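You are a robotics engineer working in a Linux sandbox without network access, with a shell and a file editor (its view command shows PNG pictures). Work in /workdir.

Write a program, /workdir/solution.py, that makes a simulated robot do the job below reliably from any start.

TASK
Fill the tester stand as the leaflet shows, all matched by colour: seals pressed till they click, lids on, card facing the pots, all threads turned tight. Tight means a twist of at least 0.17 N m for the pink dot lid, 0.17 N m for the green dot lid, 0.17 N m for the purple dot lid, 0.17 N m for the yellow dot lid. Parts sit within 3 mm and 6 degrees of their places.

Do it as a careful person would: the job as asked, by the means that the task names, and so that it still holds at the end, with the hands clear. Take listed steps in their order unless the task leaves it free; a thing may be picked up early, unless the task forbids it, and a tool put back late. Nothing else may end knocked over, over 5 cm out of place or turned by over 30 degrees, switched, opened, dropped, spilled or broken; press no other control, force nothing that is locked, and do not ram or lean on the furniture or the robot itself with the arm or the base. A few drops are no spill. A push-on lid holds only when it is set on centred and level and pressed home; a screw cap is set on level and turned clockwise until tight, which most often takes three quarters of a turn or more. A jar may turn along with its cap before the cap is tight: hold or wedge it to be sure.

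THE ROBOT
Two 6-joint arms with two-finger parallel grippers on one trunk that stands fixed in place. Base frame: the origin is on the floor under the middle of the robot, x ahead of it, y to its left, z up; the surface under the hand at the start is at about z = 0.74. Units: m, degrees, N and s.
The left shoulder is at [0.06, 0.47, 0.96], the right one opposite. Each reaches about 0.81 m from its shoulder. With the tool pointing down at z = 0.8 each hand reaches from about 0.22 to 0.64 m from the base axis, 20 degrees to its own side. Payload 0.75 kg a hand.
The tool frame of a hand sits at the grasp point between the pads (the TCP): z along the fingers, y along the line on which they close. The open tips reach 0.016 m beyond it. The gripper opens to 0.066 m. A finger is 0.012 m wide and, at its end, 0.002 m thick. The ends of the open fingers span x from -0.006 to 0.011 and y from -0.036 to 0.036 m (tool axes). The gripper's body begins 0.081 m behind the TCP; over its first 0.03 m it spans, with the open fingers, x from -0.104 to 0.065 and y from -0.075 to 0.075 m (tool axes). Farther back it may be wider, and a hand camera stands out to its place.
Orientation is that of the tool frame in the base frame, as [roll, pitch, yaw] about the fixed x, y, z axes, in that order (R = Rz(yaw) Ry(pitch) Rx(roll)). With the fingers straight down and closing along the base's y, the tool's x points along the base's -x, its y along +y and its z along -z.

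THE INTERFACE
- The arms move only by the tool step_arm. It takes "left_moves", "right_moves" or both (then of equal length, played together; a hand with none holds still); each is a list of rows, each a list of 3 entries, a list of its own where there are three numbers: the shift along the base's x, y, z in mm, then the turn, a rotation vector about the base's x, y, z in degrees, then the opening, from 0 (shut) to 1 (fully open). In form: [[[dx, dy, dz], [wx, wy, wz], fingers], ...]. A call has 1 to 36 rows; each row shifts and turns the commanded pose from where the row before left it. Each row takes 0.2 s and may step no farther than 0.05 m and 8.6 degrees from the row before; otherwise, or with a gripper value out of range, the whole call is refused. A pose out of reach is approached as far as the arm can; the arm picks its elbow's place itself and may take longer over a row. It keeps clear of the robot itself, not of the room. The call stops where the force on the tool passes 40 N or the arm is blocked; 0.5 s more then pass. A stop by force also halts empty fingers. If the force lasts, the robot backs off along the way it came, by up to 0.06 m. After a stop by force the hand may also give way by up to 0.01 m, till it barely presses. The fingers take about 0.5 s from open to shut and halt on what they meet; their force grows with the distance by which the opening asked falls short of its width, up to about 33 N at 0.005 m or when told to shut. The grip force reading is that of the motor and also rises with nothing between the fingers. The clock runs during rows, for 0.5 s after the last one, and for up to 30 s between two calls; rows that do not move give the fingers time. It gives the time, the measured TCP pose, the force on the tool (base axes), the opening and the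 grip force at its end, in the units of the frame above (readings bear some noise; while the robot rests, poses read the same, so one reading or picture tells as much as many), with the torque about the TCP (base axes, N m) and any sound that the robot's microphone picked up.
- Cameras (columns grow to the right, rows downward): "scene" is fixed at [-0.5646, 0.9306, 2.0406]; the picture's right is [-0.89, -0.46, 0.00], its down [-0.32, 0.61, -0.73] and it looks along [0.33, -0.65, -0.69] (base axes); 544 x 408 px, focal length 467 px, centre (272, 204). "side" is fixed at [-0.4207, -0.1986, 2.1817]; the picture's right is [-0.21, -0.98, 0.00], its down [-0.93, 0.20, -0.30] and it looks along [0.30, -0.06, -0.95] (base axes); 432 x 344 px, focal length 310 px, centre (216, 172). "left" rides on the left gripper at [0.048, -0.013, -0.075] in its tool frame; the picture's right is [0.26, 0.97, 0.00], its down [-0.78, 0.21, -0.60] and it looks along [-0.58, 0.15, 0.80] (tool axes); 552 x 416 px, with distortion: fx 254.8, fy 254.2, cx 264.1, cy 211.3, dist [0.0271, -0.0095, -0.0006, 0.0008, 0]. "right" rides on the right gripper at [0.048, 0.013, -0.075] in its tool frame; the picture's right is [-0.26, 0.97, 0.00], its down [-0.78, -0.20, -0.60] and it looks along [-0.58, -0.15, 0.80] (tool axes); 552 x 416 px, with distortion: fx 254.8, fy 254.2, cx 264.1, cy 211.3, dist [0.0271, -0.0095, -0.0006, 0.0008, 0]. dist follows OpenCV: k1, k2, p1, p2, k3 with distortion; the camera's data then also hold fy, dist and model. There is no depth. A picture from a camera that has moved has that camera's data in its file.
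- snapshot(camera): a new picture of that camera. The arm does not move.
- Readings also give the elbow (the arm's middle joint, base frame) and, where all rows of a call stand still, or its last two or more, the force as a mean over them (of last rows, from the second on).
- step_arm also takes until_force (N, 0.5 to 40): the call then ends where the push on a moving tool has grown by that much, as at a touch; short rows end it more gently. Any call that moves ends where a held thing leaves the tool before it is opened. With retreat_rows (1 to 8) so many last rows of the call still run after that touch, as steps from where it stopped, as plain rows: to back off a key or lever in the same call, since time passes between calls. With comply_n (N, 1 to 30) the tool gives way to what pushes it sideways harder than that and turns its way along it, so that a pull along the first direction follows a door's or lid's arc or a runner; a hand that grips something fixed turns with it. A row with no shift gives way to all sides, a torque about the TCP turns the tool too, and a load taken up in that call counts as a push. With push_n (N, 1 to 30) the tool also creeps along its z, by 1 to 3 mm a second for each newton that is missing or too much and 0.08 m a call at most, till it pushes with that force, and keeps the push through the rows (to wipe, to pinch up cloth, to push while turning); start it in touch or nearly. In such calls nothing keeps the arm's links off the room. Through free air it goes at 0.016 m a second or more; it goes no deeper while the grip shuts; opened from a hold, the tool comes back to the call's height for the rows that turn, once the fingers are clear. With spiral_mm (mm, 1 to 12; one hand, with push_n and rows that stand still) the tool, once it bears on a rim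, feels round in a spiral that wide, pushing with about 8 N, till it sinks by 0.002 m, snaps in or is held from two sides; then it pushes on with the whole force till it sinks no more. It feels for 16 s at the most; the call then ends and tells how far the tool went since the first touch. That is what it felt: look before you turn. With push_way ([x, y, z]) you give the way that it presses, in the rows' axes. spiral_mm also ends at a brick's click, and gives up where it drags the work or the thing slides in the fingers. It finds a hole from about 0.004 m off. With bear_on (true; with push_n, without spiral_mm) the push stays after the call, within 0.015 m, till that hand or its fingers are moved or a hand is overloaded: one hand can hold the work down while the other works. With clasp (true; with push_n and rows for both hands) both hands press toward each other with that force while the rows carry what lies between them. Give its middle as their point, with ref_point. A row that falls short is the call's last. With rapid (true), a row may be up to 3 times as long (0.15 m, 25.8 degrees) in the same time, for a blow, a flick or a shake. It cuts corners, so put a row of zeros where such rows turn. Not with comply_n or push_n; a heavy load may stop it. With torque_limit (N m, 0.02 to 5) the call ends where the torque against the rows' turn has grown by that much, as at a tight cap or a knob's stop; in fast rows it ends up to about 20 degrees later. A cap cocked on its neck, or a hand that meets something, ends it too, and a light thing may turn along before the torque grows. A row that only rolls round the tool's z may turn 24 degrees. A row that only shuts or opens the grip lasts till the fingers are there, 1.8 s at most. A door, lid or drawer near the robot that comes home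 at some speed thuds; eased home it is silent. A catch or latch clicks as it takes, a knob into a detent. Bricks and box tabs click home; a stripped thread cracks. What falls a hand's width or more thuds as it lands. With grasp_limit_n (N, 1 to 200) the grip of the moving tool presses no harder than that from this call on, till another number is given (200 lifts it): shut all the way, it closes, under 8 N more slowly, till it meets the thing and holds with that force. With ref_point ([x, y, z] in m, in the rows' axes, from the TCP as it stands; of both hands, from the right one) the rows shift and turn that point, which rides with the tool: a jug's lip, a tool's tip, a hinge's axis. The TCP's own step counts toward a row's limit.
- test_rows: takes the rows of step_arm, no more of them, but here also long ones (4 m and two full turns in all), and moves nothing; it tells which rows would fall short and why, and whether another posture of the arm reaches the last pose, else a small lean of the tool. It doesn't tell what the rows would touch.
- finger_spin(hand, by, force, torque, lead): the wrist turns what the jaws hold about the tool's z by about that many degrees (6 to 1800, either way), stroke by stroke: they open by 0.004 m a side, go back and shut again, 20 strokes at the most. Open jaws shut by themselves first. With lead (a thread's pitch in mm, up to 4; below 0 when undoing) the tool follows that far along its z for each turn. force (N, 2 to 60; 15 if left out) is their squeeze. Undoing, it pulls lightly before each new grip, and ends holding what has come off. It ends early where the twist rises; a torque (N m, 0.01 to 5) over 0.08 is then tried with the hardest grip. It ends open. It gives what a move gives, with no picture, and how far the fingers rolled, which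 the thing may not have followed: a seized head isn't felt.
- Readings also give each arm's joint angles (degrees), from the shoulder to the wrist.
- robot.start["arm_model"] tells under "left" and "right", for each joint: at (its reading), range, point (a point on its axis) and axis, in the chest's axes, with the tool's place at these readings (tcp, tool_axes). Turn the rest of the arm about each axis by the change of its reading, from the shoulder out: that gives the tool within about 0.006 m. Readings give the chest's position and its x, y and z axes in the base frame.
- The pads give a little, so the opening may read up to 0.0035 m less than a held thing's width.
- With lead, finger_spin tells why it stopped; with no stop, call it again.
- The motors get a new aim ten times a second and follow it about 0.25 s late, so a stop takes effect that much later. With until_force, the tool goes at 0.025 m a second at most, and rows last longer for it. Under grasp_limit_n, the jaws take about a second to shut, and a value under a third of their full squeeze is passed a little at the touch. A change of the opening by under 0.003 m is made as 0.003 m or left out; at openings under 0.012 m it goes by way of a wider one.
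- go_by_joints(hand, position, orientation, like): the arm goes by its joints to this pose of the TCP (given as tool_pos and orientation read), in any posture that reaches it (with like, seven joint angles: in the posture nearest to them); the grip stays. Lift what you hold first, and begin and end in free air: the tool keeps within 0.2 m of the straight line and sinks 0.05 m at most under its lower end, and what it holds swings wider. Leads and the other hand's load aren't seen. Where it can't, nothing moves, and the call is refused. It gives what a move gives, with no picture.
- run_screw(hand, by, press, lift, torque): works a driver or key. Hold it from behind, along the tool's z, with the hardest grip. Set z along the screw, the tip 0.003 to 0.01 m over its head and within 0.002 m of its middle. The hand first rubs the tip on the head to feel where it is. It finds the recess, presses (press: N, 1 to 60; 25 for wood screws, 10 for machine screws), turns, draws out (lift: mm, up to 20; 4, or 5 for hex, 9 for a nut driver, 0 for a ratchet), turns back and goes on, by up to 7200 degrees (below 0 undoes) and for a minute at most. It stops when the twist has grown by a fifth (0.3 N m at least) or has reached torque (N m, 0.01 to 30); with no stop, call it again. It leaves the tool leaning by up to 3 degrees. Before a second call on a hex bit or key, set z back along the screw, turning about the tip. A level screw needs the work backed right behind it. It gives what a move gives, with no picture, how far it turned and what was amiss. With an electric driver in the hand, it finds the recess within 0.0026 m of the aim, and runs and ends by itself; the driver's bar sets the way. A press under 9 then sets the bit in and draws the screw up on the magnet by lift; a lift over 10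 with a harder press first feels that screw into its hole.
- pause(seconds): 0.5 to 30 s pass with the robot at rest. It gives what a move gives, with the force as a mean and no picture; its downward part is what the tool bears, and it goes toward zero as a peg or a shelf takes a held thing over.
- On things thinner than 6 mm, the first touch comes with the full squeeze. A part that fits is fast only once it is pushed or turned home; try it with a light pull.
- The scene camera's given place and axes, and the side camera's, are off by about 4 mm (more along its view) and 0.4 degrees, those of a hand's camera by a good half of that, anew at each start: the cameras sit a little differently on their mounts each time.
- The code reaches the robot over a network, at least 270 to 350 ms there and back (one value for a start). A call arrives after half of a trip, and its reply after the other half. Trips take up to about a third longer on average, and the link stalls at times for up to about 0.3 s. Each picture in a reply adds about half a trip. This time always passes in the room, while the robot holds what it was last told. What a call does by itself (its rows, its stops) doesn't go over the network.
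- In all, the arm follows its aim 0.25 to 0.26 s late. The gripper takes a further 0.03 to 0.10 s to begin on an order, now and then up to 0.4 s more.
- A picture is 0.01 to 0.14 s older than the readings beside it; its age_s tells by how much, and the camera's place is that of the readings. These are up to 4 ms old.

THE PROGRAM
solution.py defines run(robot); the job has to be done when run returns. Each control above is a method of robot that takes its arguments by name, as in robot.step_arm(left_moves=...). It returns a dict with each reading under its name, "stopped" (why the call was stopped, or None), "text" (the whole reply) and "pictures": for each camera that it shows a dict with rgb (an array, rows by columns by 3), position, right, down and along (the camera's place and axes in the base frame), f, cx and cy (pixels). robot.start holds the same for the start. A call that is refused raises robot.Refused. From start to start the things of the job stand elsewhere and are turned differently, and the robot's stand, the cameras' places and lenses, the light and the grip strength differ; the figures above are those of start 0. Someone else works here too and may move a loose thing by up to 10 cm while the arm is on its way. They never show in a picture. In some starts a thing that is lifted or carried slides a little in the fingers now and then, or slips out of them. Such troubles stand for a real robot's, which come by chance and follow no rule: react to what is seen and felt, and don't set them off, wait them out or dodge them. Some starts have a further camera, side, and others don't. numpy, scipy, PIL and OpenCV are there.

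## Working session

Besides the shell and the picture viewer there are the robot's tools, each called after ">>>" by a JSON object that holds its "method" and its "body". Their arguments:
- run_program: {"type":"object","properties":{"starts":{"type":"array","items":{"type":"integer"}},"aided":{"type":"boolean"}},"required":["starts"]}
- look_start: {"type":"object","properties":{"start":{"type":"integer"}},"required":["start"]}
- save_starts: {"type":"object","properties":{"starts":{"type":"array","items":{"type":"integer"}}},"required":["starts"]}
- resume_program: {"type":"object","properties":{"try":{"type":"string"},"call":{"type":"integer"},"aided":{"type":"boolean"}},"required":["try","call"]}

Start 0 reads:
time_s: 0.0
left_tool_pos: [0.3467, 0.0676, 1.0351]
left_orientation: [178.9, -0.7, 179.8]
left_wrist_force: [1.0, 0.2, 0.7]
left_torque: [0.04, 0.0, 0.0]
left_gripper_width: 0.0659
left_finger_force: 0.0
left_joint angles: [54.6, 30.2, 0.0, 51.1, 0.0, 100.1, 54.2]
left_elbow: [0.1769, 0.305, 1.189]
right_tool_pos: [0.3543, -0.2213, 1.0509]
right_orientation: [-179.3, -0.9, -179.9]
right_wrist_force: [0.0, 0.8, -0.3]
right_torque: [-0.02, 0.03, -0.03]
right_gripper_width: 0.0659
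right_finger_force: 0.1
right_joint angles: [40.2, 5.7, 0.0, 84.7, 0.0, 90.8, 40.0]
right_elbow: [0.1279, -0.4119, 1.253]
chest position: [0.0001, -0.0, 0.9599]
chest axes: [[1.0, 0.0004, 0.0], [-0.0004, 1.0, 0.0], [0.0, 0.0, 1.0]]
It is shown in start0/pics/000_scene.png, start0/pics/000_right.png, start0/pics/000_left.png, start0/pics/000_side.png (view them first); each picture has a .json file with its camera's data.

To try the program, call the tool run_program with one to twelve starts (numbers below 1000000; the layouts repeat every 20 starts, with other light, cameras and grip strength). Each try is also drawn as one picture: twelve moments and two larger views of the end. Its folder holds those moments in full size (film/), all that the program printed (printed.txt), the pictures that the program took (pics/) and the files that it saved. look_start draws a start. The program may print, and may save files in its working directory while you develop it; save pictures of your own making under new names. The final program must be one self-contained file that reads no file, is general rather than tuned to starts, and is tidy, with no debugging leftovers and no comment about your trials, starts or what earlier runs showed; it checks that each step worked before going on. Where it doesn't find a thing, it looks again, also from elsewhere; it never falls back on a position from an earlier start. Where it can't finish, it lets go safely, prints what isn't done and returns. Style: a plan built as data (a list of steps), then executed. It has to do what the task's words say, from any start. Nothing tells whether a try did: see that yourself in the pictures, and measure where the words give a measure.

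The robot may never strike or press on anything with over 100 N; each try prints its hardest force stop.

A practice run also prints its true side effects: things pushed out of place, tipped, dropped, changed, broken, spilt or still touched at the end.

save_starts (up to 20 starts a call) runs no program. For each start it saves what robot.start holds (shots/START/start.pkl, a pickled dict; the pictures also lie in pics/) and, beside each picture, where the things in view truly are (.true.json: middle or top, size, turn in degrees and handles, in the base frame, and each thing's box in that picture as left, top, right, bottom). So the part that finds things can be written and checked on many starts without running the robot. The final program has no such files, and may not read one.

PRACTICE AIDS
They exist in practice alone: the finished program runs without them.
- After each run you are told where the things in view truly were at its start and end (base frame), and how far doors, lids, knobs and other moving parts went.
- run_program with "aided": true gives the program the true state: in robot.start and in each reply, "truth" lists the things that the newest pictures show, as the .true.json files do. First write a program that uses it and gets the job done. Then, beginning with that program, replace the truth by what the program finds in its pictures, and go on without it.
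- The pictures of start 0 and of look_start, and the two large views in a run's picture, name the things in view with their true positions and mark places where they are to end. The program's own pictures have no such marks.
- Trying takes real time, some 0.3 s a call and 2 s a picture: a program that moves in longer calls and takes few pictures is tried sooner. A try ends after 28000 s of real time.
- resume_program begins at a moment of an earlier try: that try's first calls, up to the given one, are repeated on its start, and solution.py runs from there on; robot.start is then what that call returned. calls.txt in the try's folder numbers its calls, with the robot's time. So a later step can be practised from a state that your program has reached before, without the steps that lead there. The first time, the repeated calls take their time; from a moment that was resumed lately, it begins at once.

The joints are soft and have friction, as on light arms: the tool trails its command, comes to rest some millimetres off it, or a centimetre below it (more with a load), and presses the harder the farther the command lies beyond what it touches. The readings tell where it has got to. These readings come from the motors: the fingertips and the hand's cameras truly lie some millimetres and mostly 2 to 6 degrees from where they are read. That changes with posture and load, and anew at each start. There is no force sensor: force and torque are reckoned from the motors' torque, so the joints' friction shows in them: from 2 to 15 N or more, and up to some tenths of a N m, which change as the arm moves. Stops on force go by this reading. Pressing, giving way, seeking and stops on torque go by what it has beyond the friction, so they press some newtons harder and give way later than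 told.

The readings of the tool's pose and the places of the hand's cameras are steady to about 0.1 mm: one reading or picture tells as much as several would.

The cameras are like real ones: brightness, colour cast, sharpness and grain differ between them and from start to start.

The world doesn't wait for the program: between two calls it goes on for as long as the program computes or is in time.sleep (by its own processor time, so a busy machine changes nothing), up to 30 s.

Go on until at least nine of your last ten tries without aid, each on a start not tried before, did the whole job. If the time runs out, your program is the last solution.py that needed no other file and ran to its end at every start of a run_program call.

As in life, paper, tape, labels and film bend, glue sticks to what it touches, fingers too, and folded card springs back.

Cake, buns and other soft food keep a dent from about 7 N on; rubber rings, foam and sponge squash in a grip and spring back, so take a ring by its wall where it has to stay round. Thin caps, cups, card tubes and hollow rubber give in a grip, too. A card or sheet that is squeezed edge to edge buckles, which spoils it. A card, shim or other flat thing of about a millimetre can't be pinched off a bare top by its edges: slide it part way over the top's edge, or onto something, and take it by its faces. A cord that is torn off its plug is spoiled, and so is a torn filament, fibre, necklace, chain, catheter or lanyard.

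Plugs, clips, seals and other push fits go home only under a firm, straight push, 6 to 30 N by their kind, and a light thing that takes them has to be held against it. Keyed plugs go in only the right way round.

```bash
cd /workdir; ls -laR . | head -60; cat start0/pics/*.json; nproc; free -g; python3 -c "import cv2, scipy, numpy, sys; print(cv2.__version__, scipy.__version__, numpy.__version__, sys.version)"; pip list 2>/dev/null
```

```text
.:
total 16
drwxr-xr-x  4 agent agent 4096 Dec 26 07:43 .
drwxr-xr-x 22 root  root  4096 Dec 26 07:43 ..
drwxr-xr-x  2 agent agent 4096 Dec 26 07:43 pics
drwxr-xr-x  3 agent agent 4096 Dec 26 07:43 start0

./pics:
total 8
drwxr-xr-x 2 agent agent 4096 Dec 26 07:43 .
drwxr-xr-x 4 agent agent 4096 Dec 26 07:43 ..

./start0:
total 12
drwxr-xr-x 3 agent agent 4096 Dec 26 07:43 .
drwxr-xr-x 4 agent agent 4096 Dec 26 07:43 ..
drwxr-xr-x 2 agent agent 4096 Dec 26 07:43 pics

./start0/pics:
total 1232
drwxr-xr-x 2 agent agent   4096 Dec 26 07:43 .
drwxr-xr-x 3 agent agent   4096 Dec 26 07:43 ..
-rw-r--r-- 1 agent agent    275 Jan  1  1970 000_left.json
-rw-r--r-- 1 agent agent 339271 Jan  1  1970 000_left.png
-rw-r--r-- 1 agent agent    277 Jan  1  1970 000_right.json
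-rw-r--r-- 1 agent agent 317236 Jan  1  1970 000_right.png
-rw-r--r-- 1 agent agent    199 Jan  1  1970 000_scene.json
-rw-r--r-- 1 agent agent 323588 Jan  1  1970 000_scene.png
-rw-r--r-- 1 agent agent    201 Jan  1  1970 000_side.json
-rw-r--r-- 1 agent agent 249485 Jan  1  1970 000_side.png
{"position": [0.2997, 0.0534, 1.1105], "right": [-0.2508, 0.9678, 0.0215], "down": [0.7843, 0.1901, 0.5905], "along": [0.5674, 0.165, -0.8068], "f": 254.8, "cx": 264.1, "cy": 211.3, "fy": 254.2, "dist": [0.0271, -0.0095, -0.0006, 0.0008, 0], "model": "radial", "age_s": 0.03}{"position": [0.3071, -0.207, 1.1264], "right": [0.2538, 0.9671, -0.0161], "down": [0.785, -0.1963, 0.5875], "along": [0.565, -0.1617, -0.8091], "f": 254.8, "cx": 264.1, "cy": 211.3, "fy": 254.2, "dist": [0.0271, -0.0095, -0.0006, 0.0008, 0], "model": "radial", "age_s": 0.043}{"position": [-0.5646, 0.9306, 2.0406], "right": [-0.8887, -0.4585, 0.0], "down": [-0.3151, 0.6109, -0.7263], "along": [0.333, -0.6455, -0.6874], "f": 466.9, "cx": 272.0, "cy": 204.0, "age_s": 0.048}{"position": [-0.4207, -0.1986, 2.1817], "right": [-0.2113, -0.9774, 0.0], "down": [-0.9318, 0.2015, -0.3019], "along": [0.2951, -0.0638, -0.9533], "f": 309.9, "cx": 216.0, "cy": 172.0, "age_s": 0.033}2
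               total        used        free      shared  buff/cache   available
Mem:               3           0           3           0           0           3
Swap:              0           0           0
4.12.0 1.16.1 2.3.5 3.13.15 (main, Aug  5 2026, 12:25:43) [GCC 15.3.0]
```

View /workdir/start0/pics/000_scene.png

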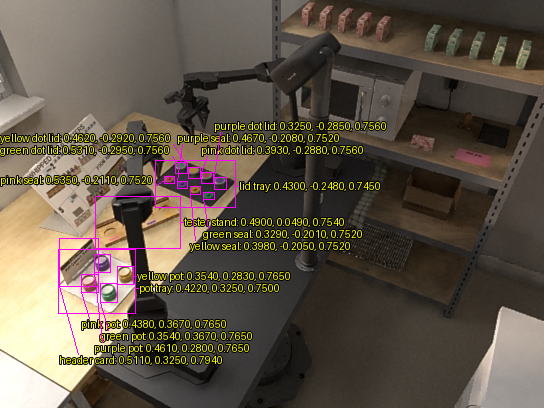

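View /workdir/start0/pics/000_right.png

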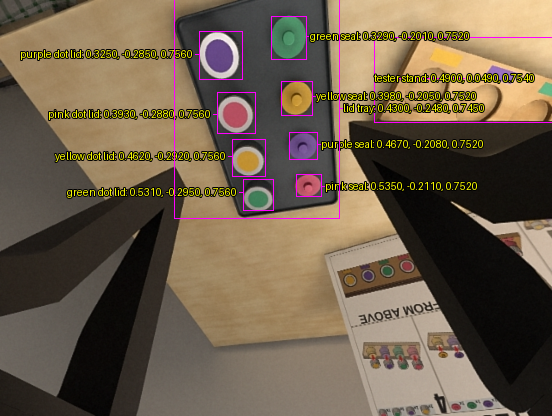

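View /workdir/start0/pics/000_left.png

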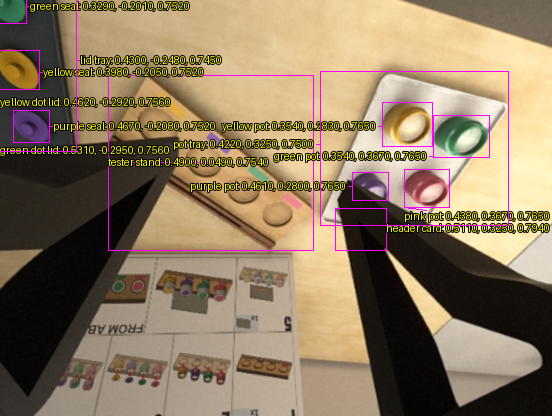

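View /workdir/start0/pics/000_side.png

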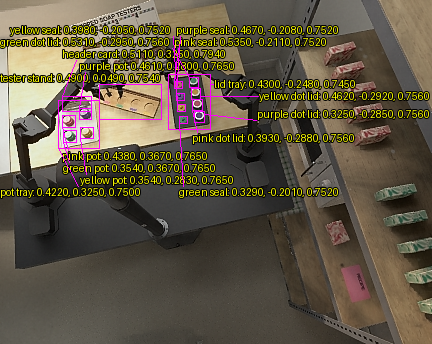

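>>> {"method": "save_starts", "body": {"starts": [0,1,2,3,4,5,6,7,8,9,10,11,12,13,14,15,16,17,18,19]}}

```text
shots/0: start.pkl, pics/000_scene.true.json, pics/000_right.true.json, pics/000_left.true.json, pics/000_side.true.json
shots/1: start.pkl, pics/000_scene.true.json, pics/000_right.true.json, pics/000_left.true.json, pics/000_side.true.json
shots/2: start.pkl, pics/000_scene.true.json, pics/000_right.true.json, pics/000_left.true.json, pics/000_side.true.json
shots/3: start.pkl, pics/000_scene.true.json, pics/000_right.true.json, pics/000_left.true.json, pics/000_side.true.json
shots/4: start.pkl, pics/000_scene.true.json, pics/000_right.true.json, pics/000_left.true.json, pics/000_side.true.json
shots/5: start.pkl, pics/000_scene.true.json, pics/000_right.true.json, pics/000_left.true.json, pics/000_side.true.json
shots/6: start.pkl, pics/000_scene.true.json, pics/000_right.true.json, pics/000_left.true.json, pics/000_side.true.json
shots/7: start.pkl, pics/000_scene.true.json, pics/000_right.true.json, pics/000_left.true.json, pics/000_side.true.json
shots/8: start.pkl, pics/000_scene.true.json, pics/000_right.true.json, pics/000_left.true.json, pics/000_side.true.json
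shots/9: start.pkl, pics/000_scene.true.json, pics/000_right.true.json, pics/000_left.true.json, pics/000_side.true.json
shots/10: start.pkl, pics/000_scene.true.json, pics/000_right.true.json, pics/000_left.true.json, pics/000_side.true.json
shots/11: start.pkl, pics/000_scene.true.json, pics/000_right.true.json, pics/000_left.true.json, pics/000_side.true.json
shots/12: start.pkl, pics/000_scene.true.json, pics/000_right.true.json, pics/000_left.true.json, pics/000_side.true.json
shots/13: start.pkl, pics/000_scene.true.json, pics/000_right.true.json, pics/000_left.true.json, pics/000_side.true.json
shots/14: start.pkl, pics/000_scene.true.json, pics/000_right.true.json, pics/000_left.true.json, pics/000_side.true.json
shots/15: start.pkl, pics/000_scene.true.json, pics/000_right.true.json, pics/000_left.true.json, pics/000_side.true.json
shots/16: start.pkl, pics/000_scene.true.json, pics/000_right.true.json, pics/000_left.true.json, pics/000_side.true.json
shots/17: start.pkl, pics/000_scene.true.json, pics/000_right.true.json, pics/000_left.true.json, pics/000_side.true.json
shots/18: start.pkl, pics/000_scene.true.json, pics/000_right.true.json, pics/000_left.true.json, pics/000_side.true.json
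shots/19: start.pkl, pics/000_scene.true.json, pics/000_right.true.json, pics/000_left.true.json, pics/000_side.true.json
```

```bash
cd /workdir; ls shots/0 shots/0/pics; cat shots/0/pics/000_scene.true.json; echo; python3 -c "
import pickle
d=pickle.load(open('shots/0/start.pkl','rb'))
for k,v in d.items():
    if k!='pictures': print(k, repr(v)[:3000])
for k,v in d['pictures'].items():
    print(k,{a:(b if a!='rgb' else b.shape) for a,b in v.items()})
"
```

```text
shots/0:
pics
start.pkl

shots/0/pics:
000_left.json
000_left.png
000_left.true.json
000_right.json
000_right.png
000_right.true.json
000_scene.json
000_scene.png
000_scene.true.json
000_side.json
000_side.png
000_side.true.json
{"time_s": 0.0, "things": [{"name": "tester stand", "centre": [0.49, 0.049, 0.754], "size": [0.3, 0.11, 0.028], "yaw": -119.0, "tilt": 0, "foot_top_z": [0.74, 0.768], "box": [95, 196, 180, 248]}, {"name": "pink pot", "centre": [0.438, 0.367, 0.765], "size": [0.049, 0.049, 0.042], "yaw": -90.0, "tilt": 0, "foot_top_z": [0.744, 0.786], "box": [81, 274, 98, 292]}, {"name": "green pot", "centre": [0.354, 0.367, 0.765], "size": [0.049, 0.049, 0.042], "yaw": -90.0, "tilt": 0, "foot_top_z": [0.744, 0.786], "box": [100, 283, 117, 302]}, {"name": "purple pot", "centre": [0.461, 0.28, 0.765], "size": [0.049, 0.049, 0.042], "yaw": -78.0, "tilt": 0, "foot_top_z": [0.744, 0.786], "box": [94, 254, 110, 272]}, {"name": "yellow pot", "centre": [0.354, 0.283, 0.765], "size": [0.049, 0.049, 0.042], "yaw": -90.0, "tilt": 0, "foot_top_z": [0.744, 0.786], "box": [117, 266, 133, 284]}, {"name": "header card", "centre": [0.511, 0.325, 0.794], "size": [0.15, 0.002, 0.1], "yaw": -90.0, "tilt": 3, "foot_top_z": [0.744, 0.844], "box": [59, 238, 98, 286]}, {"name": "pink seal", "centre": [0.535, -0.211, 0.752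], "size": [0.042, 0.042, 0.016], "yaw": 87.0, "tilt": 0, "foot_top_z": [0.744, 0.76], "box": [164, 176, 174, 183]}, {"name": "pink dot lid", "centre": [0.393, -0.288, 0.756], "size": [0.051, 0.049, 0.024], "yaw": 87.0, "tilt": 0, "foot_top_z": [0.744, 0.768], "box": [201, 172, 213, 183]}, {"name": "green seal", "centre": [0.329, -0.201, 0.752], "size": [0.042, 0.042, 0.016], "yaw": 87.0, "tilt": 0, "foot_top_z": [0.744, 0.76], "box": [203, 192, 214, 199]}, {"name": "green dot lid", "centre": [0.531, -0.295, 0.756], "size": [0.051, 0.049, 0.024], "yaw": 87.0, "tilt": 0, "foot_top_z": [0.744, 0.768], "box": [175, 162, 187, 173]}, {"name": "purple seal", "centre": [0.467, -0.208, 0.752], "size": [0.042, 0.042, 0.016], "yaw": 87.0, "tilt": 0, "foot_top_z": [0.744, 0.76], "box": [177, 181, 187, 188]}, {"name": "purple dot lid", "centre": [0.325, -0.285, 0.756], "size": [0.051, 0.049, 0.024], "yaw": 87.0, "tilt": 0, "foot_top_z": [0.744, 0.768], "box": [214, 177, 226, 189]}, {"name": "yellow seal", "centre": [0.398, -0.205, 0.752], "size": [0.042, 0.042, 0.016], "yaw": 87.0, "tilt": 0, "foot_top_z": [0.744, 0.76], "box": [190, 186, 200, 194]}, {"name": "yellow dot lid", "centre": [0.462, -0.292, 0.756], "size": [0.051, 0.049, 0.024], "yaw": 87.0, "tilt": 0, "foot_top_z": [0.744, 0.768], "box": [188, 167, 200, 178]}, {"name": "lid tray", "centre": [0.43, -0.248, 0.745], "size": [0.18, 0.3, 0.011], "yaw": -93.0, "tilt": 0, "foot_top_z": [0.74, 0.751], "box": [155, 160, 235, 207]}, {"name": "pot tray", "centre": [0.422, 0.325, 0.75], "size": [0.19, 0.24, 0.02], "yaw": -90.0, "tilt": 0, "foot_top_z": [0.74, 0.76], "box": [58, 249, 135, 313]}]}
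stopped None
text 'time_s: 0.0\nleft_tool_pos: [0.3467, 0.0676, 1.0351]\nleft_orientation: [178.9, -0.7, 179.8]\nleft_wrist_force: [1.0, 0.2, 0.7]\nleft_torque: [0.04, 0.0, 0.0]\nleft_gripper_width: 0.0659\nleft_finger_force: 0.0\nleft_joint angles: [54.6, 30.2, 0.0, 51.1, 0.0, 100.1, 54.2]\nleft_elbow: [0.1769, 0.305, 1.189]\nright_tool_pos: [0.3543, -0.2213, 1.0509]\nright_orientation: [-179.3, -0.9, -179.9]\nright_wrist_force: [0.0, 0.8, -0.3]\nright_torque: [-0.02, 0.03, -0.03]\nright_gripper_width: 0.0659\nright_finger_force: 0.1\nright_joint angles: [40.2, 5.7, 0.0, 84.7, 0.0, 90.8, 40.0]\nright_elbow: [0.1279, -0.4119, 1.253]\nchest position: [0.0001, -0.0, 0.9599]\nchest axes: [[1.0, 0.0004, 0.0], [-0.0004, 1.0, 0.0], [0.0, 0.0, 1.0]]'
time_s 0.0
left_tool_pos [0.3467, 0.0676, 1.0351]
left_orientation [178.9, -0.7, 179.8]
left_wrist_force [1.0, 0.2, 0.7]
left_torque [0.04, 0.0, 0.0]
left_gripper_width 0.0659
left_finger_force 0.0
left_joint angles [54.6, 30.2, 0.0, 51.1, 0.0, 100.1, 54.2]
left_elbow [0.1769, 0.305, 1.189]
right_tool_pos [0.3543, -0.2213, 1.0509]
right_orientation [-179.3, -0.9, -179.9]
right_wrist_force [0.0, 0.8, -0.3]
right_torque [-0.02, 0.03, -0.03]
right_gripper_width 0.0659
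right_finger_force 0.1
right_joint angles [40.2, 5.7, 0.0, 84.7, 0.0, 90.8, 40.0]
right_elbow [0.1279, -0.4119, 1.253]
chest position [0.0001, -0.0, 0.9599]
chest axes [[1.0, 0.0004, 0.0], [-0.0004, 1.0, 0.0], [0.0, 0.0, 1.0]]
arm_model {'left': {'at': [54.56, 30.19, 0.0, 51.09, 0.02, 100.05, 54.25], 'range': [[-175.0, 175.0], [-104.0, 70.0], [0.0, 0.0], [2.0, 178.0], [-175.0, 175.0], [-105.0, 126.0], [-175.0, 175.0]], 'point': [[0.06, 0.47, -0.0481], [0.06, 0.47, 0.0], [0.06, 0.47, 0.0], [0.1773, 0.3052, 0.2294], [0.292, 0.1441, 0.2597], [0.3493, 0.0636, 0.2748], [0.3478, 0.0655, 0.1701]], 'axis': [[0.0, 0.0, -1.0], [0.8147, 0.5799, 0.0], [0.0, 0.0, 0.0], [0.8147, 0.5799, 0.0], [-0.5732, 0.8053, -0.1516], [0.8147, 0.5798, -0.0004], [0.0138, -0.0186, 0.9997]], 'slides': [False, False, False, False, False, False, False], 'tcp': [0.3466, 0.0673, 0.0752], 'tool_axes': [[-0.9999, 0.0046, 0.0131], [0.0048, 0.9998, 0.0186], [-0.013, 0.0186, -0.9997]]}, 'right': {'at': [40.16, 5.72, 0.0, 84.66, 0.03, 90.82, 39.99], 'range': [[-175.0, 175.0], [-104.0, 70.0], [0.0, 0.0], [2.0, 178.0], [-175.0, 175.0], [-105.0, 126.0], [-175.0, 175.0]], 'point': [[0.06, -0.47, -0.048], [0.06, -0.47, 0.0], [0.06, -0.47, 0.0], [0.1281, -0.4125, 0.2926], [0.281, -0.2835, 0.2912], [0.3574, -0.219, 0.2906], [0.3557, -0.2204, 0.1858]], 'axis': [[0.0, 0.0, 1.0], [-0.6449, 0.7642, 0.0], [0.0, 0.0, 0.0], [-0.6449, 0.7642, 0.0], [0.7642, 0.6449, -0.0067], [-0.6449, 0.7643, 0.0006], [-0.0165, -0.0131, -0.9998]], 'slides': [False, False, False, False, False, False, False], 'tcp': [0.3542, -0.2217, 0.0909], 'tool_axes': [[-0.9999, -0.0021, 0.0157], [-0.0024, 0.9999, -0.0131], [-0.0157, -0.0131, -0.9998]]}}
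scene {'position': array([-0.5646,  0.9306,  2.0406]), 'right': array([-0.8887, -0.4585,  0.    ]), 'down': array([-0.3151,  0.6109, -0.7263]), 'along': array([ 0.333 , -0.6455, -0.6874]), 'f': 466.9, 'cx': 272.0, 'cy': 204.0, 'age_s': 0.048, 'rgb': (408, 544, 3)}
right {'position': array([ 0.3071, -0.207 ,  1.1264]), 'right': array([ 0.2538,  0.9671, -0.0161]), 'down': array([ 0.785 , -0.1963,  0.5875]), 'along': array([ 0.565 , -0.1617, -0.8091]), 'f': 254.8, 'cx': 264.1, 'cy': 211.3, 'fy': 254.2, 'dist': array([ 0.0271, -0.0095, -0.0006,  0.0008,  0.    ]), 'model': 'radial', 'age_s': 0.043, 'rgb': (416, 552, 3)}
left {'position': array([0.2997, 0.0534, 1.1105]), 'right': array([-0.2508,  0.9678,  0.0215]), 'down': array([0.7843, 0.1901, 0.5905]), 'along': array([ 0.5674,  0.165 , -0.8068]), 'f': 254.8, 'cx': 264.1, 'cy': 211.3, 'fy': 254.2, 'dist': array([ 0.0271, -0.0095, -0.0006,  0.0008,  0.    ]), 'model': 'radial', 'age_s': 0.03, 'rgb': (416, 552, 3)}
side {'position': array([-0.4207, -0.1986,  2.1817]), 'right': array([-0.2113, -0.9774,  0.    ]), 'down': array([-0.9318,  0.2015, -0.3019]), 'along': array([ 0.2951, -0.0638, -0.9533]), 'f': 309.9, 'cx': 216.0, 'cy': 172.0, 'age_s': 0.033, 'rgb': (344, 432, 3)}
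```

```bash
cd /workdir; mkdir -p w; python3 -c "
import pickle, json, numpy as np, cv2
for s in range(20):
    d=pickle.load(open(f'shots/{s}/start.pkl','rb'))
    print('=====',s, list(d['pictures']), d['left_tool_pos'], d['right_tool_pos'], d['chest position'], d['arm_model']['left']['point'][1])
    T={}
    import glob
    for f in glob.glob(f'shots/{s}/pics/*.true.json'):
        for t in json.load(open(f))['things']: T[t['name']]=t
    for n in sorted(T):
        t=T[n]
        if s<4 or 'seal' not in n and 'lid' not in n or 'tray' in n: print('  ',n,t['centre'],t['size'],t['yaw'],t['tilt'],t['foot_top_z'], {k:v for k,v in t.items() if k not in ('name','centre','size','yaw','tilt','foot_top_z','box')} or '')
"
```

```text
===== 0 ['scene', 'right', 'left', 'side'] [0.3467, 0.0676, 1.0351] [0.3543, -0.2213, 1.0509] [0.0001, -0.0, 0.9599] [0.06, 0.47, 0.0]
   green dot lid [0.531, -0.295, 0.756] [0.051, 0.049, 0.024] 87.0 0 [0.744, 0.768] 
   green pot [0.354, 0.367, 0.765] [0.049, 0.049, 0.042] -90.0 0 [0.744, 0.786] 
   green seal [0.329, -0.201, 0.752] [0.042, 0.042, 0.016] 87.0 0 [0.744, 0.76] 
   header card [0.511, 0.325, 0.794] [0.15, 0.002, 0.1] -90.0 3 [0.744, 0.844] 
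   lid tray [0.43, -0.248, 0.745] [0.18, 0.3, 0.011] -93.0 0 [0.74, 0.751] 
   pink dot lid [0.393, -0.288, 0.756] [0.051, 0.049, 0.024] 87.0 0 [0.744, 0.768] 
   pink pot [0.438, 0.367, 0.765] [0.049, 0.049, 0.042] -90.0 0 [0.744, 0.786] 
   pink seal [0.535, -0.211, 0.752] [0.042, 0.042, 0.016] 87.0 0 [0.744, 0.76] 
   pot tray [0.422, 0.325, 0.75] [0.19, 0.24, 0.02] -90.0 0 [0.74, 0.76] 
   purple dot lid [0.325, -0.285, 0.756] [0.051, 0.049, 0.024] 87.0 0 [0.744, 0.768] 
   purple pot [0.461, 0.28, 0.765] [0.049, 0.049, 0.042] -78.0 0 [0.744, 0.786] 
   purple seal [0.467, -0.208, 0.752] [0.042, 0.042, 0.016] 87.0 0 [0.744, 0.76] 
   tester stand [0.49, 0.049, 0.754] [0.3, 0.11, 0.028] -119.0 0 [0.74, 0.768] 
   yellow dot lid [0.462, -0.292, 0.756] [0.051, 0.049, 0.024] 87.0 0 [0.744, 0.768] 
   yellow pot [0.354, 0.283, 0.765] [0.049, 0.049, 0.042] -90.0 0 [0.744, 0.786] 
   yellow seal [0.398, -0.205, 0.752] [0.042, 0.042, 0.016] 87.0 0 [0.744, 0.76] 
===== 1 ['scene', 'right', 'left', 'side'] [0.325, 0.1399, 1.0007] [0.3575, -0.2157, 0.9841] [-0.0001, -0.0001, 0.9599] [0.06, 0.47, 0.0]
   green dot lid [0.545, -0.28, 0.756] [0.051, 0.049, 0.024] 95.0 0 [0.744, 0.768] 
   green pot [0.354, 0.367, 0.765] [0.049, 0.049, 0.042] -90.0 0 [0.744, 0.786] 
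   green seal [0.332, -0.212, 0.752] [0.042, 0.042, 0.016] 95.0 0 [0.744, 0.76] 
   header card [0.511, 0.325, 0.794] [0.15, 0.002, 0.1] -90.0 3 [0.744, 0.844] 
   lid tray [0.438, -0.246, 0.745] [0.18, 0.3, 0.011] -85.0 0 [0.74, 0.751] 
   pink dot lid [0.407, -0.29, 0.756] [0.051, 0.049, 0.024] 95.0 0 [0.744, 0.768] 
   pink pot [0.438, 0.367, 0.765] [0.049, 0.049, 0.042] -90.0 0 [0.744, 0.786] 
   pink seal [0.538, -0.196, 0.752] [0.042, 0.042, 0.016] 95.0 0 [0.744, 0.76] 
   pot tray [0.422, 0.325, 0.75] [0.19, 0.24, 0.02] -90.0 0 [0.74, 0.76] 
   purple dot lid [0.338, -0.296, 0.756] [0.051, 0.049, 0.024] 95.0 0 [0.744, 0.768] 
   purple pot [0.438, 0.283, 0.765] [0.049, 0.049, 0.042] -90.0 0 [0.744, 0.786] 
   purple seal [0.469, -0.201, 0.752] [0.042, 0.042, 0.016] 95.0 0 [0.744, 0.76] 
   tester stand [0.526, 0.051, 0.754] [0.3, 0.11, 0.028] 74.0 0 [0.74, 0.768] 
   yellow dot lid [0.476, -0.285, 0.756] [0.051, 0.049, 0.024] 95.0 0 [0.744, 0.768] 
   yellow pot [0.354, 0.283, 0.765] [0.049, 0.049, 0.042] -90.0 0 [0.744, 0.786] 
   yellow seal [0.401, -0.207, 0.752] [0.042, 0.042, 0.016] 95.0 0 [0.744, 0.76] 
===== 2 ['scene', 'right', 'left', 'side'] [0.3407, 0.0943, 0.9897] [0.3594, -0.2127, 1.0159] [0.0001, -0.0001, 0.9599] [0.06, 0.47, 0.0]
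   green dot lid [0.536, -0.272, 0.756] [0.051, 0.049, 0.024] 90.0 0 [0.744, 0.768] 
   green pot [0.356, 0.346, 0.765] [0.049, 0.049, 0.042] -87.0 0 [0.744, 0.786] 
   green seal [0.329, -0.188, 0.752] [0.042, 0.042, 0.016] 90.0 0 [0.744, 0.76] 
   header card [0.515, 0.313, 0.794] [0.15, 0.002, 0.1] -87.0 3 [0.744, 0.844] 
   lid tray [0.432, -0.23, 0.745] [0.18, 0.3, 0.011] -90.0 0 [0.74, 0.751] 
   pink dot lid [0.398, -0.272, 0.756] [0.051, 0.049, 0.024] 90.0 0 [0.744, 0.768] 
   pink pot [0.44, 0.351, 0.765] [0.049, 0.049, 0.042] -87.0 0 [0.744, 0.786] 
   pink seal [0.536, -0.188, 0.752] [0.042, 0.042, 0.016] 90.0 0 [0.744, 0.76] 
   pot tray [0.426, 0.308, 0.75] [0.19, 0.24, 0.02] -87.0 0 [0.74, 0.76] 
   purple dot lid [0.329, -0.272, 0.756] [0.051, 0.049, 0.024] 90.0 0 [0.744, 0.768] 
   purple pot [0.445, 0.267, 0.765] [0.049, 0.049, 0.042] -87.0 0 [0.744, 0.786] 
   purple seal [0.467, -0.188, 0.752] [0.042, 0.042, 0.016] 90.0 0 [0.744, 0.76] 
   tester stand [0.453, -0.019, 0.754] [0.3, 0.11, 0.028] -17.0 0 [0.74, 0.768] 
   yellow dot lid [0.467, -0.272, 0.756] [0.051, 0.049, 0.024] 90.0 0 [0.744, 0.768] 
   yellow pot [0.361, 0.262, 0.765] [0.049, 0.049, 0.042] -87.0 0 [0.744, 0.786] 
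   yellow seal [0.398, -0.188, 0.752] [0.042, 0.042, 0.016] 90.0 0 [0.744, 0.76] 
===== 3 ['scene', 'right', 'left', 'side'] [0.3381, 0.1025, 0.9808] [0.3466, -0.2332, 1.0304] [0.0001, 0.0001, 0.9601] [0.06, 0.47, 0.0]
   green dot lid [0.534, -0.282, 0.756] [0.051, 0.049, 0.024] 87.0 0 [0.744, 0.768] 
   green pot [0.354, 0.367, 0.765] [0.049, 0.049, 0.042] -90.0 0 [0.744, 0.786] 
   green seal [0.332, -0.187, 0.752] [0.042, 0.042, 0.016] 87.0 0 [0.744, 0.76] 
   header card [0.511, 0.325, 0.794] [0.15, 0.002, 0.1] -90.0 3 [0.744, 0.844] 
   lid tray [0.433, -0.234, 0.745] [0.18, 0.3, 0.011] -93.0 0 [0.74, 0.751] 
   pink dot lid [0.397, -0.275, 0.756] [0.051, 0.049, 0.024] 87.0 0 [0.744, 0.768] 
   pink pot [0.438, 0.367, 0.765] [0.049, 0.049, 0.042] -90.0 0 [0.744, 0.786] 
   pink seal [0.539, -0.198, 0.752] [0.042, 0.042, 0.016] 87.0 0 [0.744, 0.76] 
   pot tray [0.422, 0.325, 0.75] [0.19, 0.24, 0.02] -90.0 0 [0.74, 0.76] 
   purple dot lid [0.328, -0.271, 0.756] [0.051, 0.049, 0.024] 87.0 0 [0.744, 0.768] 
   purple pot [0.438, 0.283, 0.765] [0.049, 0.049, 0.042] -90.0 0 [0.744, 0.786] 
   purple seal [0.47, -0.194, 0.752] [0.042, 0.042, 0.016] 87.0 0 [0.744, 0.76] 
   tester stand [0.5, 0.052, 0.754] [0.3, 0.11, 0.028] -99.0 0 [0.74, 0.768] 
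   yellow dot lid [0.465, -0.278, 0.756] [0.051, 0.049, 0.024] 87.0 0 [0.744, 0.768] 
   yellow pot [0.354, 0.283, 0.765] [0.049, 0.049, 0.042] -90.0 0 [0.744, 0.786] 
   yellow seal [0.393, -0.165, 0.753] [0.042, 0.042, 0.016] 69.0 2 [0.744, 0.762] 
===== 4 ['scene', 'right', 'left', 'side'] [0.3463, 0.0658, 0.9799] [0.3793, -0.2995, 1.0841] [-0.0, 0.0001, 0.9599] [0.06, 0.47, 0.0]
   green pot [0.304, 0.317, 0.765] [0.049, 0.049, 0.042] -90.0 0 [0.744, 0.786] 
   header card [0.461, 0.275, 0.794] [0.15, 0.002, 0.1] -90.0 3 [0.744, 0.844] 
   lid tray [0.382, -0.28, 0.745] [0.18, 0.3, 0.011] -90.0 0 [0.74, 0.751] 
   pink pot [0.402, 0.304, 0.765] [0.049, 0.049, 0.042] 64.0 0 [0.744, 0.786] 
   pot tray [0.372, 0.275, 0.75] [0.19, 0.24, 0.02] -90.0 0 [0.74, 0.76] 
   purple pot [0.388, 0.233, 0.765] [0.049, 0.049, 0.042] -90.0 0 [0.744, 0.786] 
   tester stand [0.47, -0.002, 0.754] [0.3, 0.11, 0.028] -64.0 0 [0.74, 0.768] 
   yellow pot [0.296, 0.225, 0.765] [0.049, 0.049, 0.042] -122.0 0 [0.744, 0.786] 
===== 5 ['scene', 'right', 'left', 'side'] [0.3952, 0.1311, 0.954] [0.433, -0.257, 0.9919] [0.0, 0.0001, 0.96] [0.06, 0.47, 0.0]
   green pot [0.402, 0.348, 0.765] [0.049, 0.049, 0.042] -90.0 0 [0.744, 0.786] 
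   header card [0.559, 0.307, 0.794] [0.15, 0.002, 0.1] -90.0 3 [0.744, 0.844] 
   lid tray [0.479, -0.221, 0.745] [0.18, 0.3, 0.011] -89.0 0 [0.74, 0.751] 
   pink pot [0.486, 0.349, 0.765] [0.049, 0.049, 0.042] -90.0 0 [0.744, 0.786] 
   pot tray [0.47, 0.307, 0.75] [0.19, 0.24, 0.02] -90.0 0 [0.74, 0.76] 
   purple pot [0.486, 0.265, 0.765] [0.049, 0.049, 0.042] -90.0 0 [0.744, 0.786] 
   tester stand [0.505, 0.085, 0.754] [0.3, 0.11, 0.028] -159.0 0 [0.74, 0.768] 
   yellow pot [0.402, 0.264, 0.765] [0.049, 0.049, 0.042] -90.0 0 [0.744, 0.786] 
===== 6 ['scene', 'right', 'left', 'side'] [0.2789, 0.076, 1.0494] [0.4325, -0.2619, 1.0083] [0.0, 0.0001, 0.9602] [0.06, 0.47, 0.0]
   green pot [0.354, 0.367, 0.765] [0.049, 0.049, 0.042] -90.0 0 [0.744, 0.786] 
   header card [0.511, 0.325, 0.794] [0.15, 0.002, 0.1] -90.0 3 [0.744, 0.844] 
   lid tray [0.438, -0.232, 0.745] [0.18, 0.3, 0.011] -73.0 0 [0.74, 0.751] 
   pink pot [0.438, 0.367, 0.765] [0.049, 0.049, 0.042] -90.0 0 [0.744, 0.786] 
   pot tray [0.422, 0.325, 0.75] [0.19, 0.24, 0.02] -90.0 0 [0.74, 0.76] 
   purple pot [0.438, 0.283, 0.765] [0.049, 0.049, 0.042] -90.0 0 [0.744, 0.786] 
   tester stand [0.446, 0.054, 0.754] [0.3, 0.11, 0.028] -180.0 0 [0.74, 0.768] 
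   yellow pot [0.354, 0.283, 0.765] [0.049, 0.049, 0.042] -90.0 0 [0.744, 0.786] 
===== 7 ['scene', 'right', 'left', 'side'] [0.2861, 0.0432, 1.0597] [0.3436, -0.2385, 1.0741] [0.0, 0.0003, 0.96] [0.06, 0.47, 0.0]
   green pot [0.403, 0.261, 0.765] [0.049, 0.049, 0.042] -90.0 0 [0.744, 0.786] 
   header card [0.561, 0.22, 0.794] [0.15, 0.002, 0.1] -90.0 3 [0.744, 0.844] 
   lid tray [0.484, -0.309, 0.745] [0.18, 0.3, 0.011] -89.0 0 [0.74, 0.751] 
   pink pot [0.487, 0.262, 0.765] [0.049, 0.049, 0.042] -90.0 0 [0.744, 0.786] 
   pot tray [0.471, 0.22, 0.75] [0.19, 0.24, 0.02] -90.0 0 [0.74, 0.76] 
   purple pot [0.487, 0.178, 0.765] [0.049, 0.049, 0.042] -90.0 0 [0.744, 0.786] 
   tester stand [0.515, -0.027, 0.754] [0.3, 0.11, 0.028] 180.0 0 [0.74, 0.768] 
   yellow pot [0.403, 0.177, 0.765] [0.049, 0.049, 0.042] -90.0 0 [0.744, 0.786] 
===== 8 ['scene', 'right', 'left', 'side'] [0.3261, 0.136, 0.9854] [0.3125, -0.1642, 1.0429] [0.0, -0.0, 0.9599] [0.06, 0.47, 0.0]
   green pot [0.354, 0.367, 0.765] [0.049, 0.049, 0.042] -90.0 0 [0.744, 0.786] 
   header card [0.511, 0.325, 0.794] [0.15, 0.002, 0.1] -90.0 3 [0.744, 0.844] 
   lid tray [0.432, -0.23, 0.745] [0.18, 0.3, 0.011] -90.0 0 [0.74, 0.751] 
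   pink pot [0.438, 0.367, 0.765] [0.049, 0.049, 0.042] -90.0 0 [0.744, 0.786] 
   pot tray [0.422, 0.325, 0.75] [0.19, 0.24, 0.02] -90.0 0 [0.74, 0.76] 
   purple pot [0.425, 0.278, 0.765] [0.049, 0.049, 0.042] 154.0 0 [0.744, 0.786] 
   tester stand [0.457, 0.049, 0.754] [0.3, 0.11, 0.028] 102.0 0 [0.74, 0.768] 
   yellow pot [0.354, 0.283, 0.765] [0.049, 0.049, 0.042] -90.0 0 [0.744, 0.786] 
===== 9 ['scene', 'right', 'left', 'side'] [0.3373, 0.1049, 0.9933] [0.4068, -0.2135, 0.9766] [-0.0001, -0.0001, 0.96] [0.06, 0.47, 0.0]
   green pot [0.404, 0.317, 0.765] [0.049, 0.049, 0.042] -90.0 0 [0.744, 0.786] 
   header card [0.561, 0.275, 0.794] [0.15, 0.002, 0.1] -90.0 3 [0.744, 0.844] 
   lid tray [0.479, -0.283, 0.745] [0.18, 0.3, 0.011] -90.0 0 [0.74, 0.751] 
   pink pot [0.501, 0.324, 0.765] [0.049, 0.049, 0.042] 75.0 0 [0.744, 0.786] 
   pot tray [0.472, 0.275, 0.75] [0.19, 0.24, 0.02] -90.0 0 [0.74, 0.76] 
   purple pot [0.499, 0.243, 0.765] [0.049, 0.049, 0.042] -40.0 0 [0.744, 0.786] 
   tester stand [0.54, -0.005, 0.754] [0.3, 0.11, 0.028] -89.0 0 [0.74, 0.768] 
   yellow pot [0.404, 0.233, 0.765] [0.049, 0.049, 0.042] -90.0 0 [0.744, 0.786] 
===== 10 ['scene', 'right', 'left', 'side'] [0.2791, 0.0773, 1.0769] [0.364, -0.2032, 0.9758] [0.0001, -0.0001, 0.9599] [0.06, 0.47, 0.0]
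   green pot [0.3, 0.359, 0.765] [0.049, 0.049, 0.042] -88.0 0 [0.744, 0.786] 
   header card [0.459, 0.322, 0.794] [0.15, 0.002, 0.1] -88.0 3 [0.744, 0.844] 
   lid tray [0.382, -0.23, 0.745] [0.18, 0.3, 0.011] -90.0 0 [0.74, 0.751] 
   pink pot [0.384, 0.362, 0.765] [0.049, 0.049, 0.042] -88.0 0 [0.744, 0.786] 
   pot tray [0.369, 0.319, 0.75] [0.19, 0.24, 0.02] -88.0 0 [0.74, 0.76] 
   purple pot [0.394, 0.289, 0.765] [0.049, 0.049, 0.042] 165.0 0 [0.744, 0.786] 
   tester stand [0.427, 0.032, 0.754] [0.3, 0.11, 0.028] -169.0 0 [0.74, 0.768] 
   yellow pot [0.303, 0.275, 0.765] [0.049, 0.049, 0.042] -88.0 0 [0.744, 0.786] 
===== 11 ['scene', 'right', 'left', 'side'] [0.3492, 0.042, 0.953] [0.3219, -0.3333, 0.9779] [-0.0001, -0.0001, 0.96] [0.06, 0.47, 0.0]
   green pot [0.307, 0.255, 0.765] [0.049, 0.049, 0.042] -96.0 0 [0.744, 0.786] 
   header card [0.459, 0.197, 0.794] [0.15, 0.002, 0.1] -96.0 3 [0.744, 0.844] 
   lid tray [0.381, -0.345, 0.745] [0.18, 0.3, 0.011] -88.0 0 [0.74, 0.751] 
   pink pot [0.39, 0.246, 0.765] [0.049, 0.049, 0.042] -96.0 0 [0.744, 0.786] 
   pot tray [0.37, 0.206, 0.75] [0.19, 0.24, 0.02] -96.0 0 [0.74, 0.76] 
   purple pot [0.381, 0.163, 0.765] [0.049, 0.049, 0.042] -96.0 0 [0.744, 0.786] 
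   tester stand [0.422, -0.087, 0.754] [0.3, 0.11, 0.028] -172.0 0 [0.74, 0.768] 
   yellow pot [0.298, 0.172, 0.765] [0.049, 0.049, 0.042] -96.0 0 [0.744, 0.786] 
===== 12 ['scene', 'right', 'left', 'side'] [0.2794, 0.0772, 1.0832] [0.3555, -0.2201, 1.0242] [0.0001, -0.0001, 0.96] [0.06, 0.47, 0.0]
   green pot [0.451, 0.309, 0.765] [0.049, 0.049, 0.042] -91.0 0 [0.744, 0.786] 
   header card [0.608, 0.263, 0.794] [0.15, 0.002, 0.1] -91.0 3 [0.744, 0.844] 
   lid tray [0.532, -0.299, 0.745] [0.18, 0.3, 0.011] -94.0 0 [0.74, 0.751] 
   pink pot [0.535, 0.307, 0.765] [0.049, 0.049, 0.042] -91.0 0 [0.744, 0.786] 
   purple pot [0.553, 0.225, 0.765] [0.049, 0.049, 0.042] 133.0 0 [0.744, 0.786] 
   tester stand [0.557, -0.021, 0.754] [0.3, 0.11, 0.028] -90.0 0 [0.74, 0.768] 
   yellow pot [0.45, 0.225, 0.765] [0.049, 0.049, 0.042] -91.0 0 [0.744, 0.786] 
===== 13 ['scene', 'right', 'left', 'side'] [0.3282, 0.1305, 0.9926] [0.3508, -0.2264, 1.0181] [0.0, -0.0, 0.96] [0.06, 0.47, 0.0]
   green pot [0.398, 0.347, 0.765] [0.049, 0.049, 0.042] -90.0 0 [0.744, 0.786] 
   header card [0.555, 0.306, 0.794] [0.15, 0.002, 0.1] -90.0 3 [0.744, 0.844] 
   lid tray [0.483, -0.22, 0.745] [0.18, 0.3, 0.011] -92.0 0 [0.74, 0.751] 
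   pink pot [0.482, 0.347, 0.765] [0.049, 0.049, 0.042] -90.0 0 [0.744, 0.786] 
   pot tray [0.466, 0.305, 0.75] [0.19, 0.24, 0.02] -90.0 0 [0.74, 0.76] 
   purple pot [0.482, 0.263, 0.765] [0.049, 0.049, 0.042] -90.0 0 [0.744, 0.786] 
   tester stand [0.495, 0.037, 0.754] [0.3, 0.11, 0.028] 157.0 0 [0.74, 0.768] 
   yellow pot [0.398, 0.263, 0.765] [0.049, 0.049, 0.042] -90.0 0 [0.744, 0.786] 
===== 14 ['scene', 'right', 'left', 'side'] [0.3435, 0.0803, 1.0055] [0.3572, -0.2166, 1.0571] [0.0, 0.0002, 0.9599] [0.06, 0.47, 0.0]
   green pot [0.404, 0.347, 0.765] [0.049, 0.049, 0.042] -91.0 0 [0.744, 0.786] 
   header card [0.56, 0.301, 0.794] [0.15, 0.002, 0.1] -91.0 3 [0.744, 0.844] 
   lid tray [0.481, -0.24, 0.745] [0.18, 0.3, 0.011] -90.0 0 [0.74, 0.751] 
   pink pot [0.488, 0.345, 0.765] [0.049, 0.049, 0.042] -91.0 0 [0.744, 0.786] 
   pot tray [0.471, 0.303, 0.75] [0.19, 0.24, 0.02] -91.0 0 [0.74, 0.76] 
   purple pot [0.486, 0.261, 0.765] [0.049, 0.049, 0.042] -91.0 0 [0.744, 0.786] 
   tester stand [0.52, -0.049, 0.754] [0.3, 0.11, 0.028] -9.0 0 [0.74, 0.768] 
   yellow pot [0.402, 0.263, 0.765] [0.049, 0.049, 0.042] -91.0 0 [0.744, 0.786] 
===== 15 ['scene', 'right', 'left', 'side'] [0.3273, 0.1335, 1.0327] [0.3919, -0.2102, 0.9936] [-0.0, 0.0, 0.9601] [0.06, 0.47, 0.0]
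   green pot [0.404, 0.368, 0.765] [0.049, 0.049, 0.042] -94.0 0 [0.744, 0.786] 
   header card [0.558, 0.315, 0.794] [0.15, 0.002, 0.1] -94.0 3 [0.744, 0.844] 
   lid tray [0.482, -0.23, 0.745] [0.18, 0.3, 0.011] -90.0 0 [0.74, 0.751] 
   pink pot [0.488, 0.362, 0.765] [0.049, 0.049, 0.042] -94.0 0 [0.744, 0.786] 
   pot tray [0.469, 0.322, 0.75] [0.19, 0.24, 0.02] -94.0 0 [0.74, 0.76] 
   purple pot [0.482, 0.279, 0.765] [0.049, 0.049, 0.042] -94.0 0 [0.744, 0.786] 
   tester stand [0.508, 0.06, 0.754] [0.3, 0.11, 0.028] -175.0 0 [0.74, 0.768] 
   yellow pot [0.398, 0.285, 0.765] [0.049, 0.049, 0.042] -94.0 0 [0.744, 0.786] 
===== 16 ['scene', 'right', 'left', 'side'] [0.3336, 0.1155, 0.9895] [0.3209, -0.1466, 1.0281] [0.0001, -0.0, 0.96] [0.06, 0.47, 0.0]
   green pot [0.354, 0.367, 0.765] [0.049, 0.049, 0.042] -90.0 0 [0.744, 0.786] 
   header card [0.511, 0.325, 0.794] [0.15, 0.002, 0.1] -90.0 3 [0.744, 0.844] 
   lid tray [0.432, -0.23, 0.745] [0.18, 0.3, 0.011] -90.0 0 [0.74, 0.751] 
   pink pot [0.46, 0.365, 0.765] [0.049, 0.049, 0.042] 166.0 0 [0.744, 0.786] 
   pot tray [0.422, 0.325, 0.75] [0.19, 0.24, 0.02] -90.0 0 [0.74, 0.76] 
   purple pot [0.438, 0.283, 0.765] [0.049, 0.049, 0.042] -90.0 0 [0.744, 0.786] 
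   tester stand [0.47, 0.044, 0.754] [0.3, 0.11, 0.028] -93.0 0 [0.74, 0.768] 
   yellow pot [0.354, 0.283, 0.765] [0.049, 0.049, 0.042] -90.0 0 [0.744, 0.786] 
===== 17 ['scene', 'right', 'left', 'side'] [0.2783, 0.0784, 1.0747] [0.2643, -0.1167, 1.0725] [0.0002, 0.0, 0.9599] [0.06, 0.47, 0.0]
   green pot [0.453, 0.354, 0.765] [0.049, 0.049, 0.042] -91.0 0 [0.744, 0.786] 
   header card [0.61, 0.309, 0.794] [0.15, 0.002, 0.1] -91.0 3 [0.744, 0.844] 
   lid tray [0.531, -0.22, 0.745] [0.18, 0.3, 0.011] -93.0 0 [0.74, 0.751] 
   pink pot [0.537, 0.352, 0.765] [0.049, 0.049, 0.042] -91.0 0 [0.744, 0.786] 
   purple pot [0.557, 0.264, 0.765] [0.049, 0.049, 0.042] -136.0 0 [0.744, 0.786] 
   tester stand [0.602, 0.046, 0.754] [0.3, 0.11, 0.028] -89.0 0 [0.74, 0.768] 
   yellow pot [0.452, 0.27, 0.765] [0.049, 0.049, 0.042] -91.0 0 [0.744, 0.786] 
===== 18 ['scene', 'right', 'left', 'side'] [0.3519, -0.0015, 0.9521] [0.3641, -0.3716, 1.0228] [-0.0, -0.0001, 0.9602] [0.06, 0.47, 0.0]
   green pot [0.356, 0.262, 0.765] [0.049, 0.049, 0.042] -94.0 0 [0.744, 0.786] 
   header card [0.509, 0.209, 0.794] [0.15, 0.002, 0.1] -94.0 3 [0.744, 0.844] 
   lid tray [0.432, -0.33, 0.745] [0.18, 0.3, 0.011] -90.0 0 [0.74, 0.751] 
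   pink pot [0.439, 0.256, 0.765] [0.049, 0.049, 0.042] -94.0 0 [0.744, 0.786] 
   pot tray [0.42, 0.215, 0.75] [0.19, 0.24, 0.02] -94.0 0 [0.74, 0.76] 
   purple pot [0.433, 0.172, 0.765] [0.049, 0.049, 0.042] -94.0 0 [0.744, 0.786] 
   tester stand [0.453, -0.071, 0.754] [0.3, 0.11, 0.028] 176.0 0 [0.74, 0.768] 
   yellow pot [0.35, 0.178, 0.765] [0.049, 0.049, 0.042] -94.0 0 [0.744, 0.786] 
===== 19 ['scene', 'right', 'left', 'side'] [0.3892, 0.1504, 0.9768] [0.3492, -0.2298, 1.0312] [-0.0001, 0.0, 0.9599] [0.06, 0.47, 0.0]
   green pot [0.353, 0.352, 0.765] [0.049, 0.049, 0.042] -89.0 0 [0.744, 0.786] 
   header card [0.511, 0.313, 0.794] [0.15, 0.002, 0.1] -89.0 3 [0.744, 0.844] 
   lid tray [0.432, -0.23, 0.745] [0.18, 0.3, 0.011] -90.0 0 [0.74, 0.751] 
   pink pot [0.437, 0.353, 0.765] [0.049, 0.049, 0.042] -89.0 0 [0.744, 0.786] 
   pot tray [0.422, 0.311, 0.75] [0.19, 0.24, 0.02] -89.0 0 [0.74, 0.76] 
   purple pot [0.439, 0.269, 0.765] [0.049, 0.049, 0.042] -89.0 0 [0.744, 0.786] 
   tester stand [0.515, 0.033, 0.754] [0.3, 0.11, 0.028] -83.0 0 [0.74, 0.768] 
   yellow pot [0.355, 0.268, 0.765] [0.049, 0.049, 0.042] -89.0 0 [0.744, 0.786] 
```

```bash
cd /workdir; python3 -c "
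import pickle, json, numpy as np, cv2
for cam in ['scene','left','right']:
  for part in range(2):
    ims=[]
    for s in range(part*10,part*10+10):
        d=pickle.load(open(f'shots/{s}/start.pkl','rb'))
        im=d['pictures'][cam]['rgb'][:,:,::-1].copy()
        im=cv2.resize(im,(552,416))
        cv2.putText(im,str(s),(5,25),0,0.9,(0,255,255),2)
        ims.append(im)
    ims+= [np.zeros_like(ims[0])]*2
    cv2.imwrite(f'w/{cam}{part}.png',np.vstack([np.hstack(ims[i*3:i*3+3]) for i in range(4)]))
"
```

```text
(no output)
```

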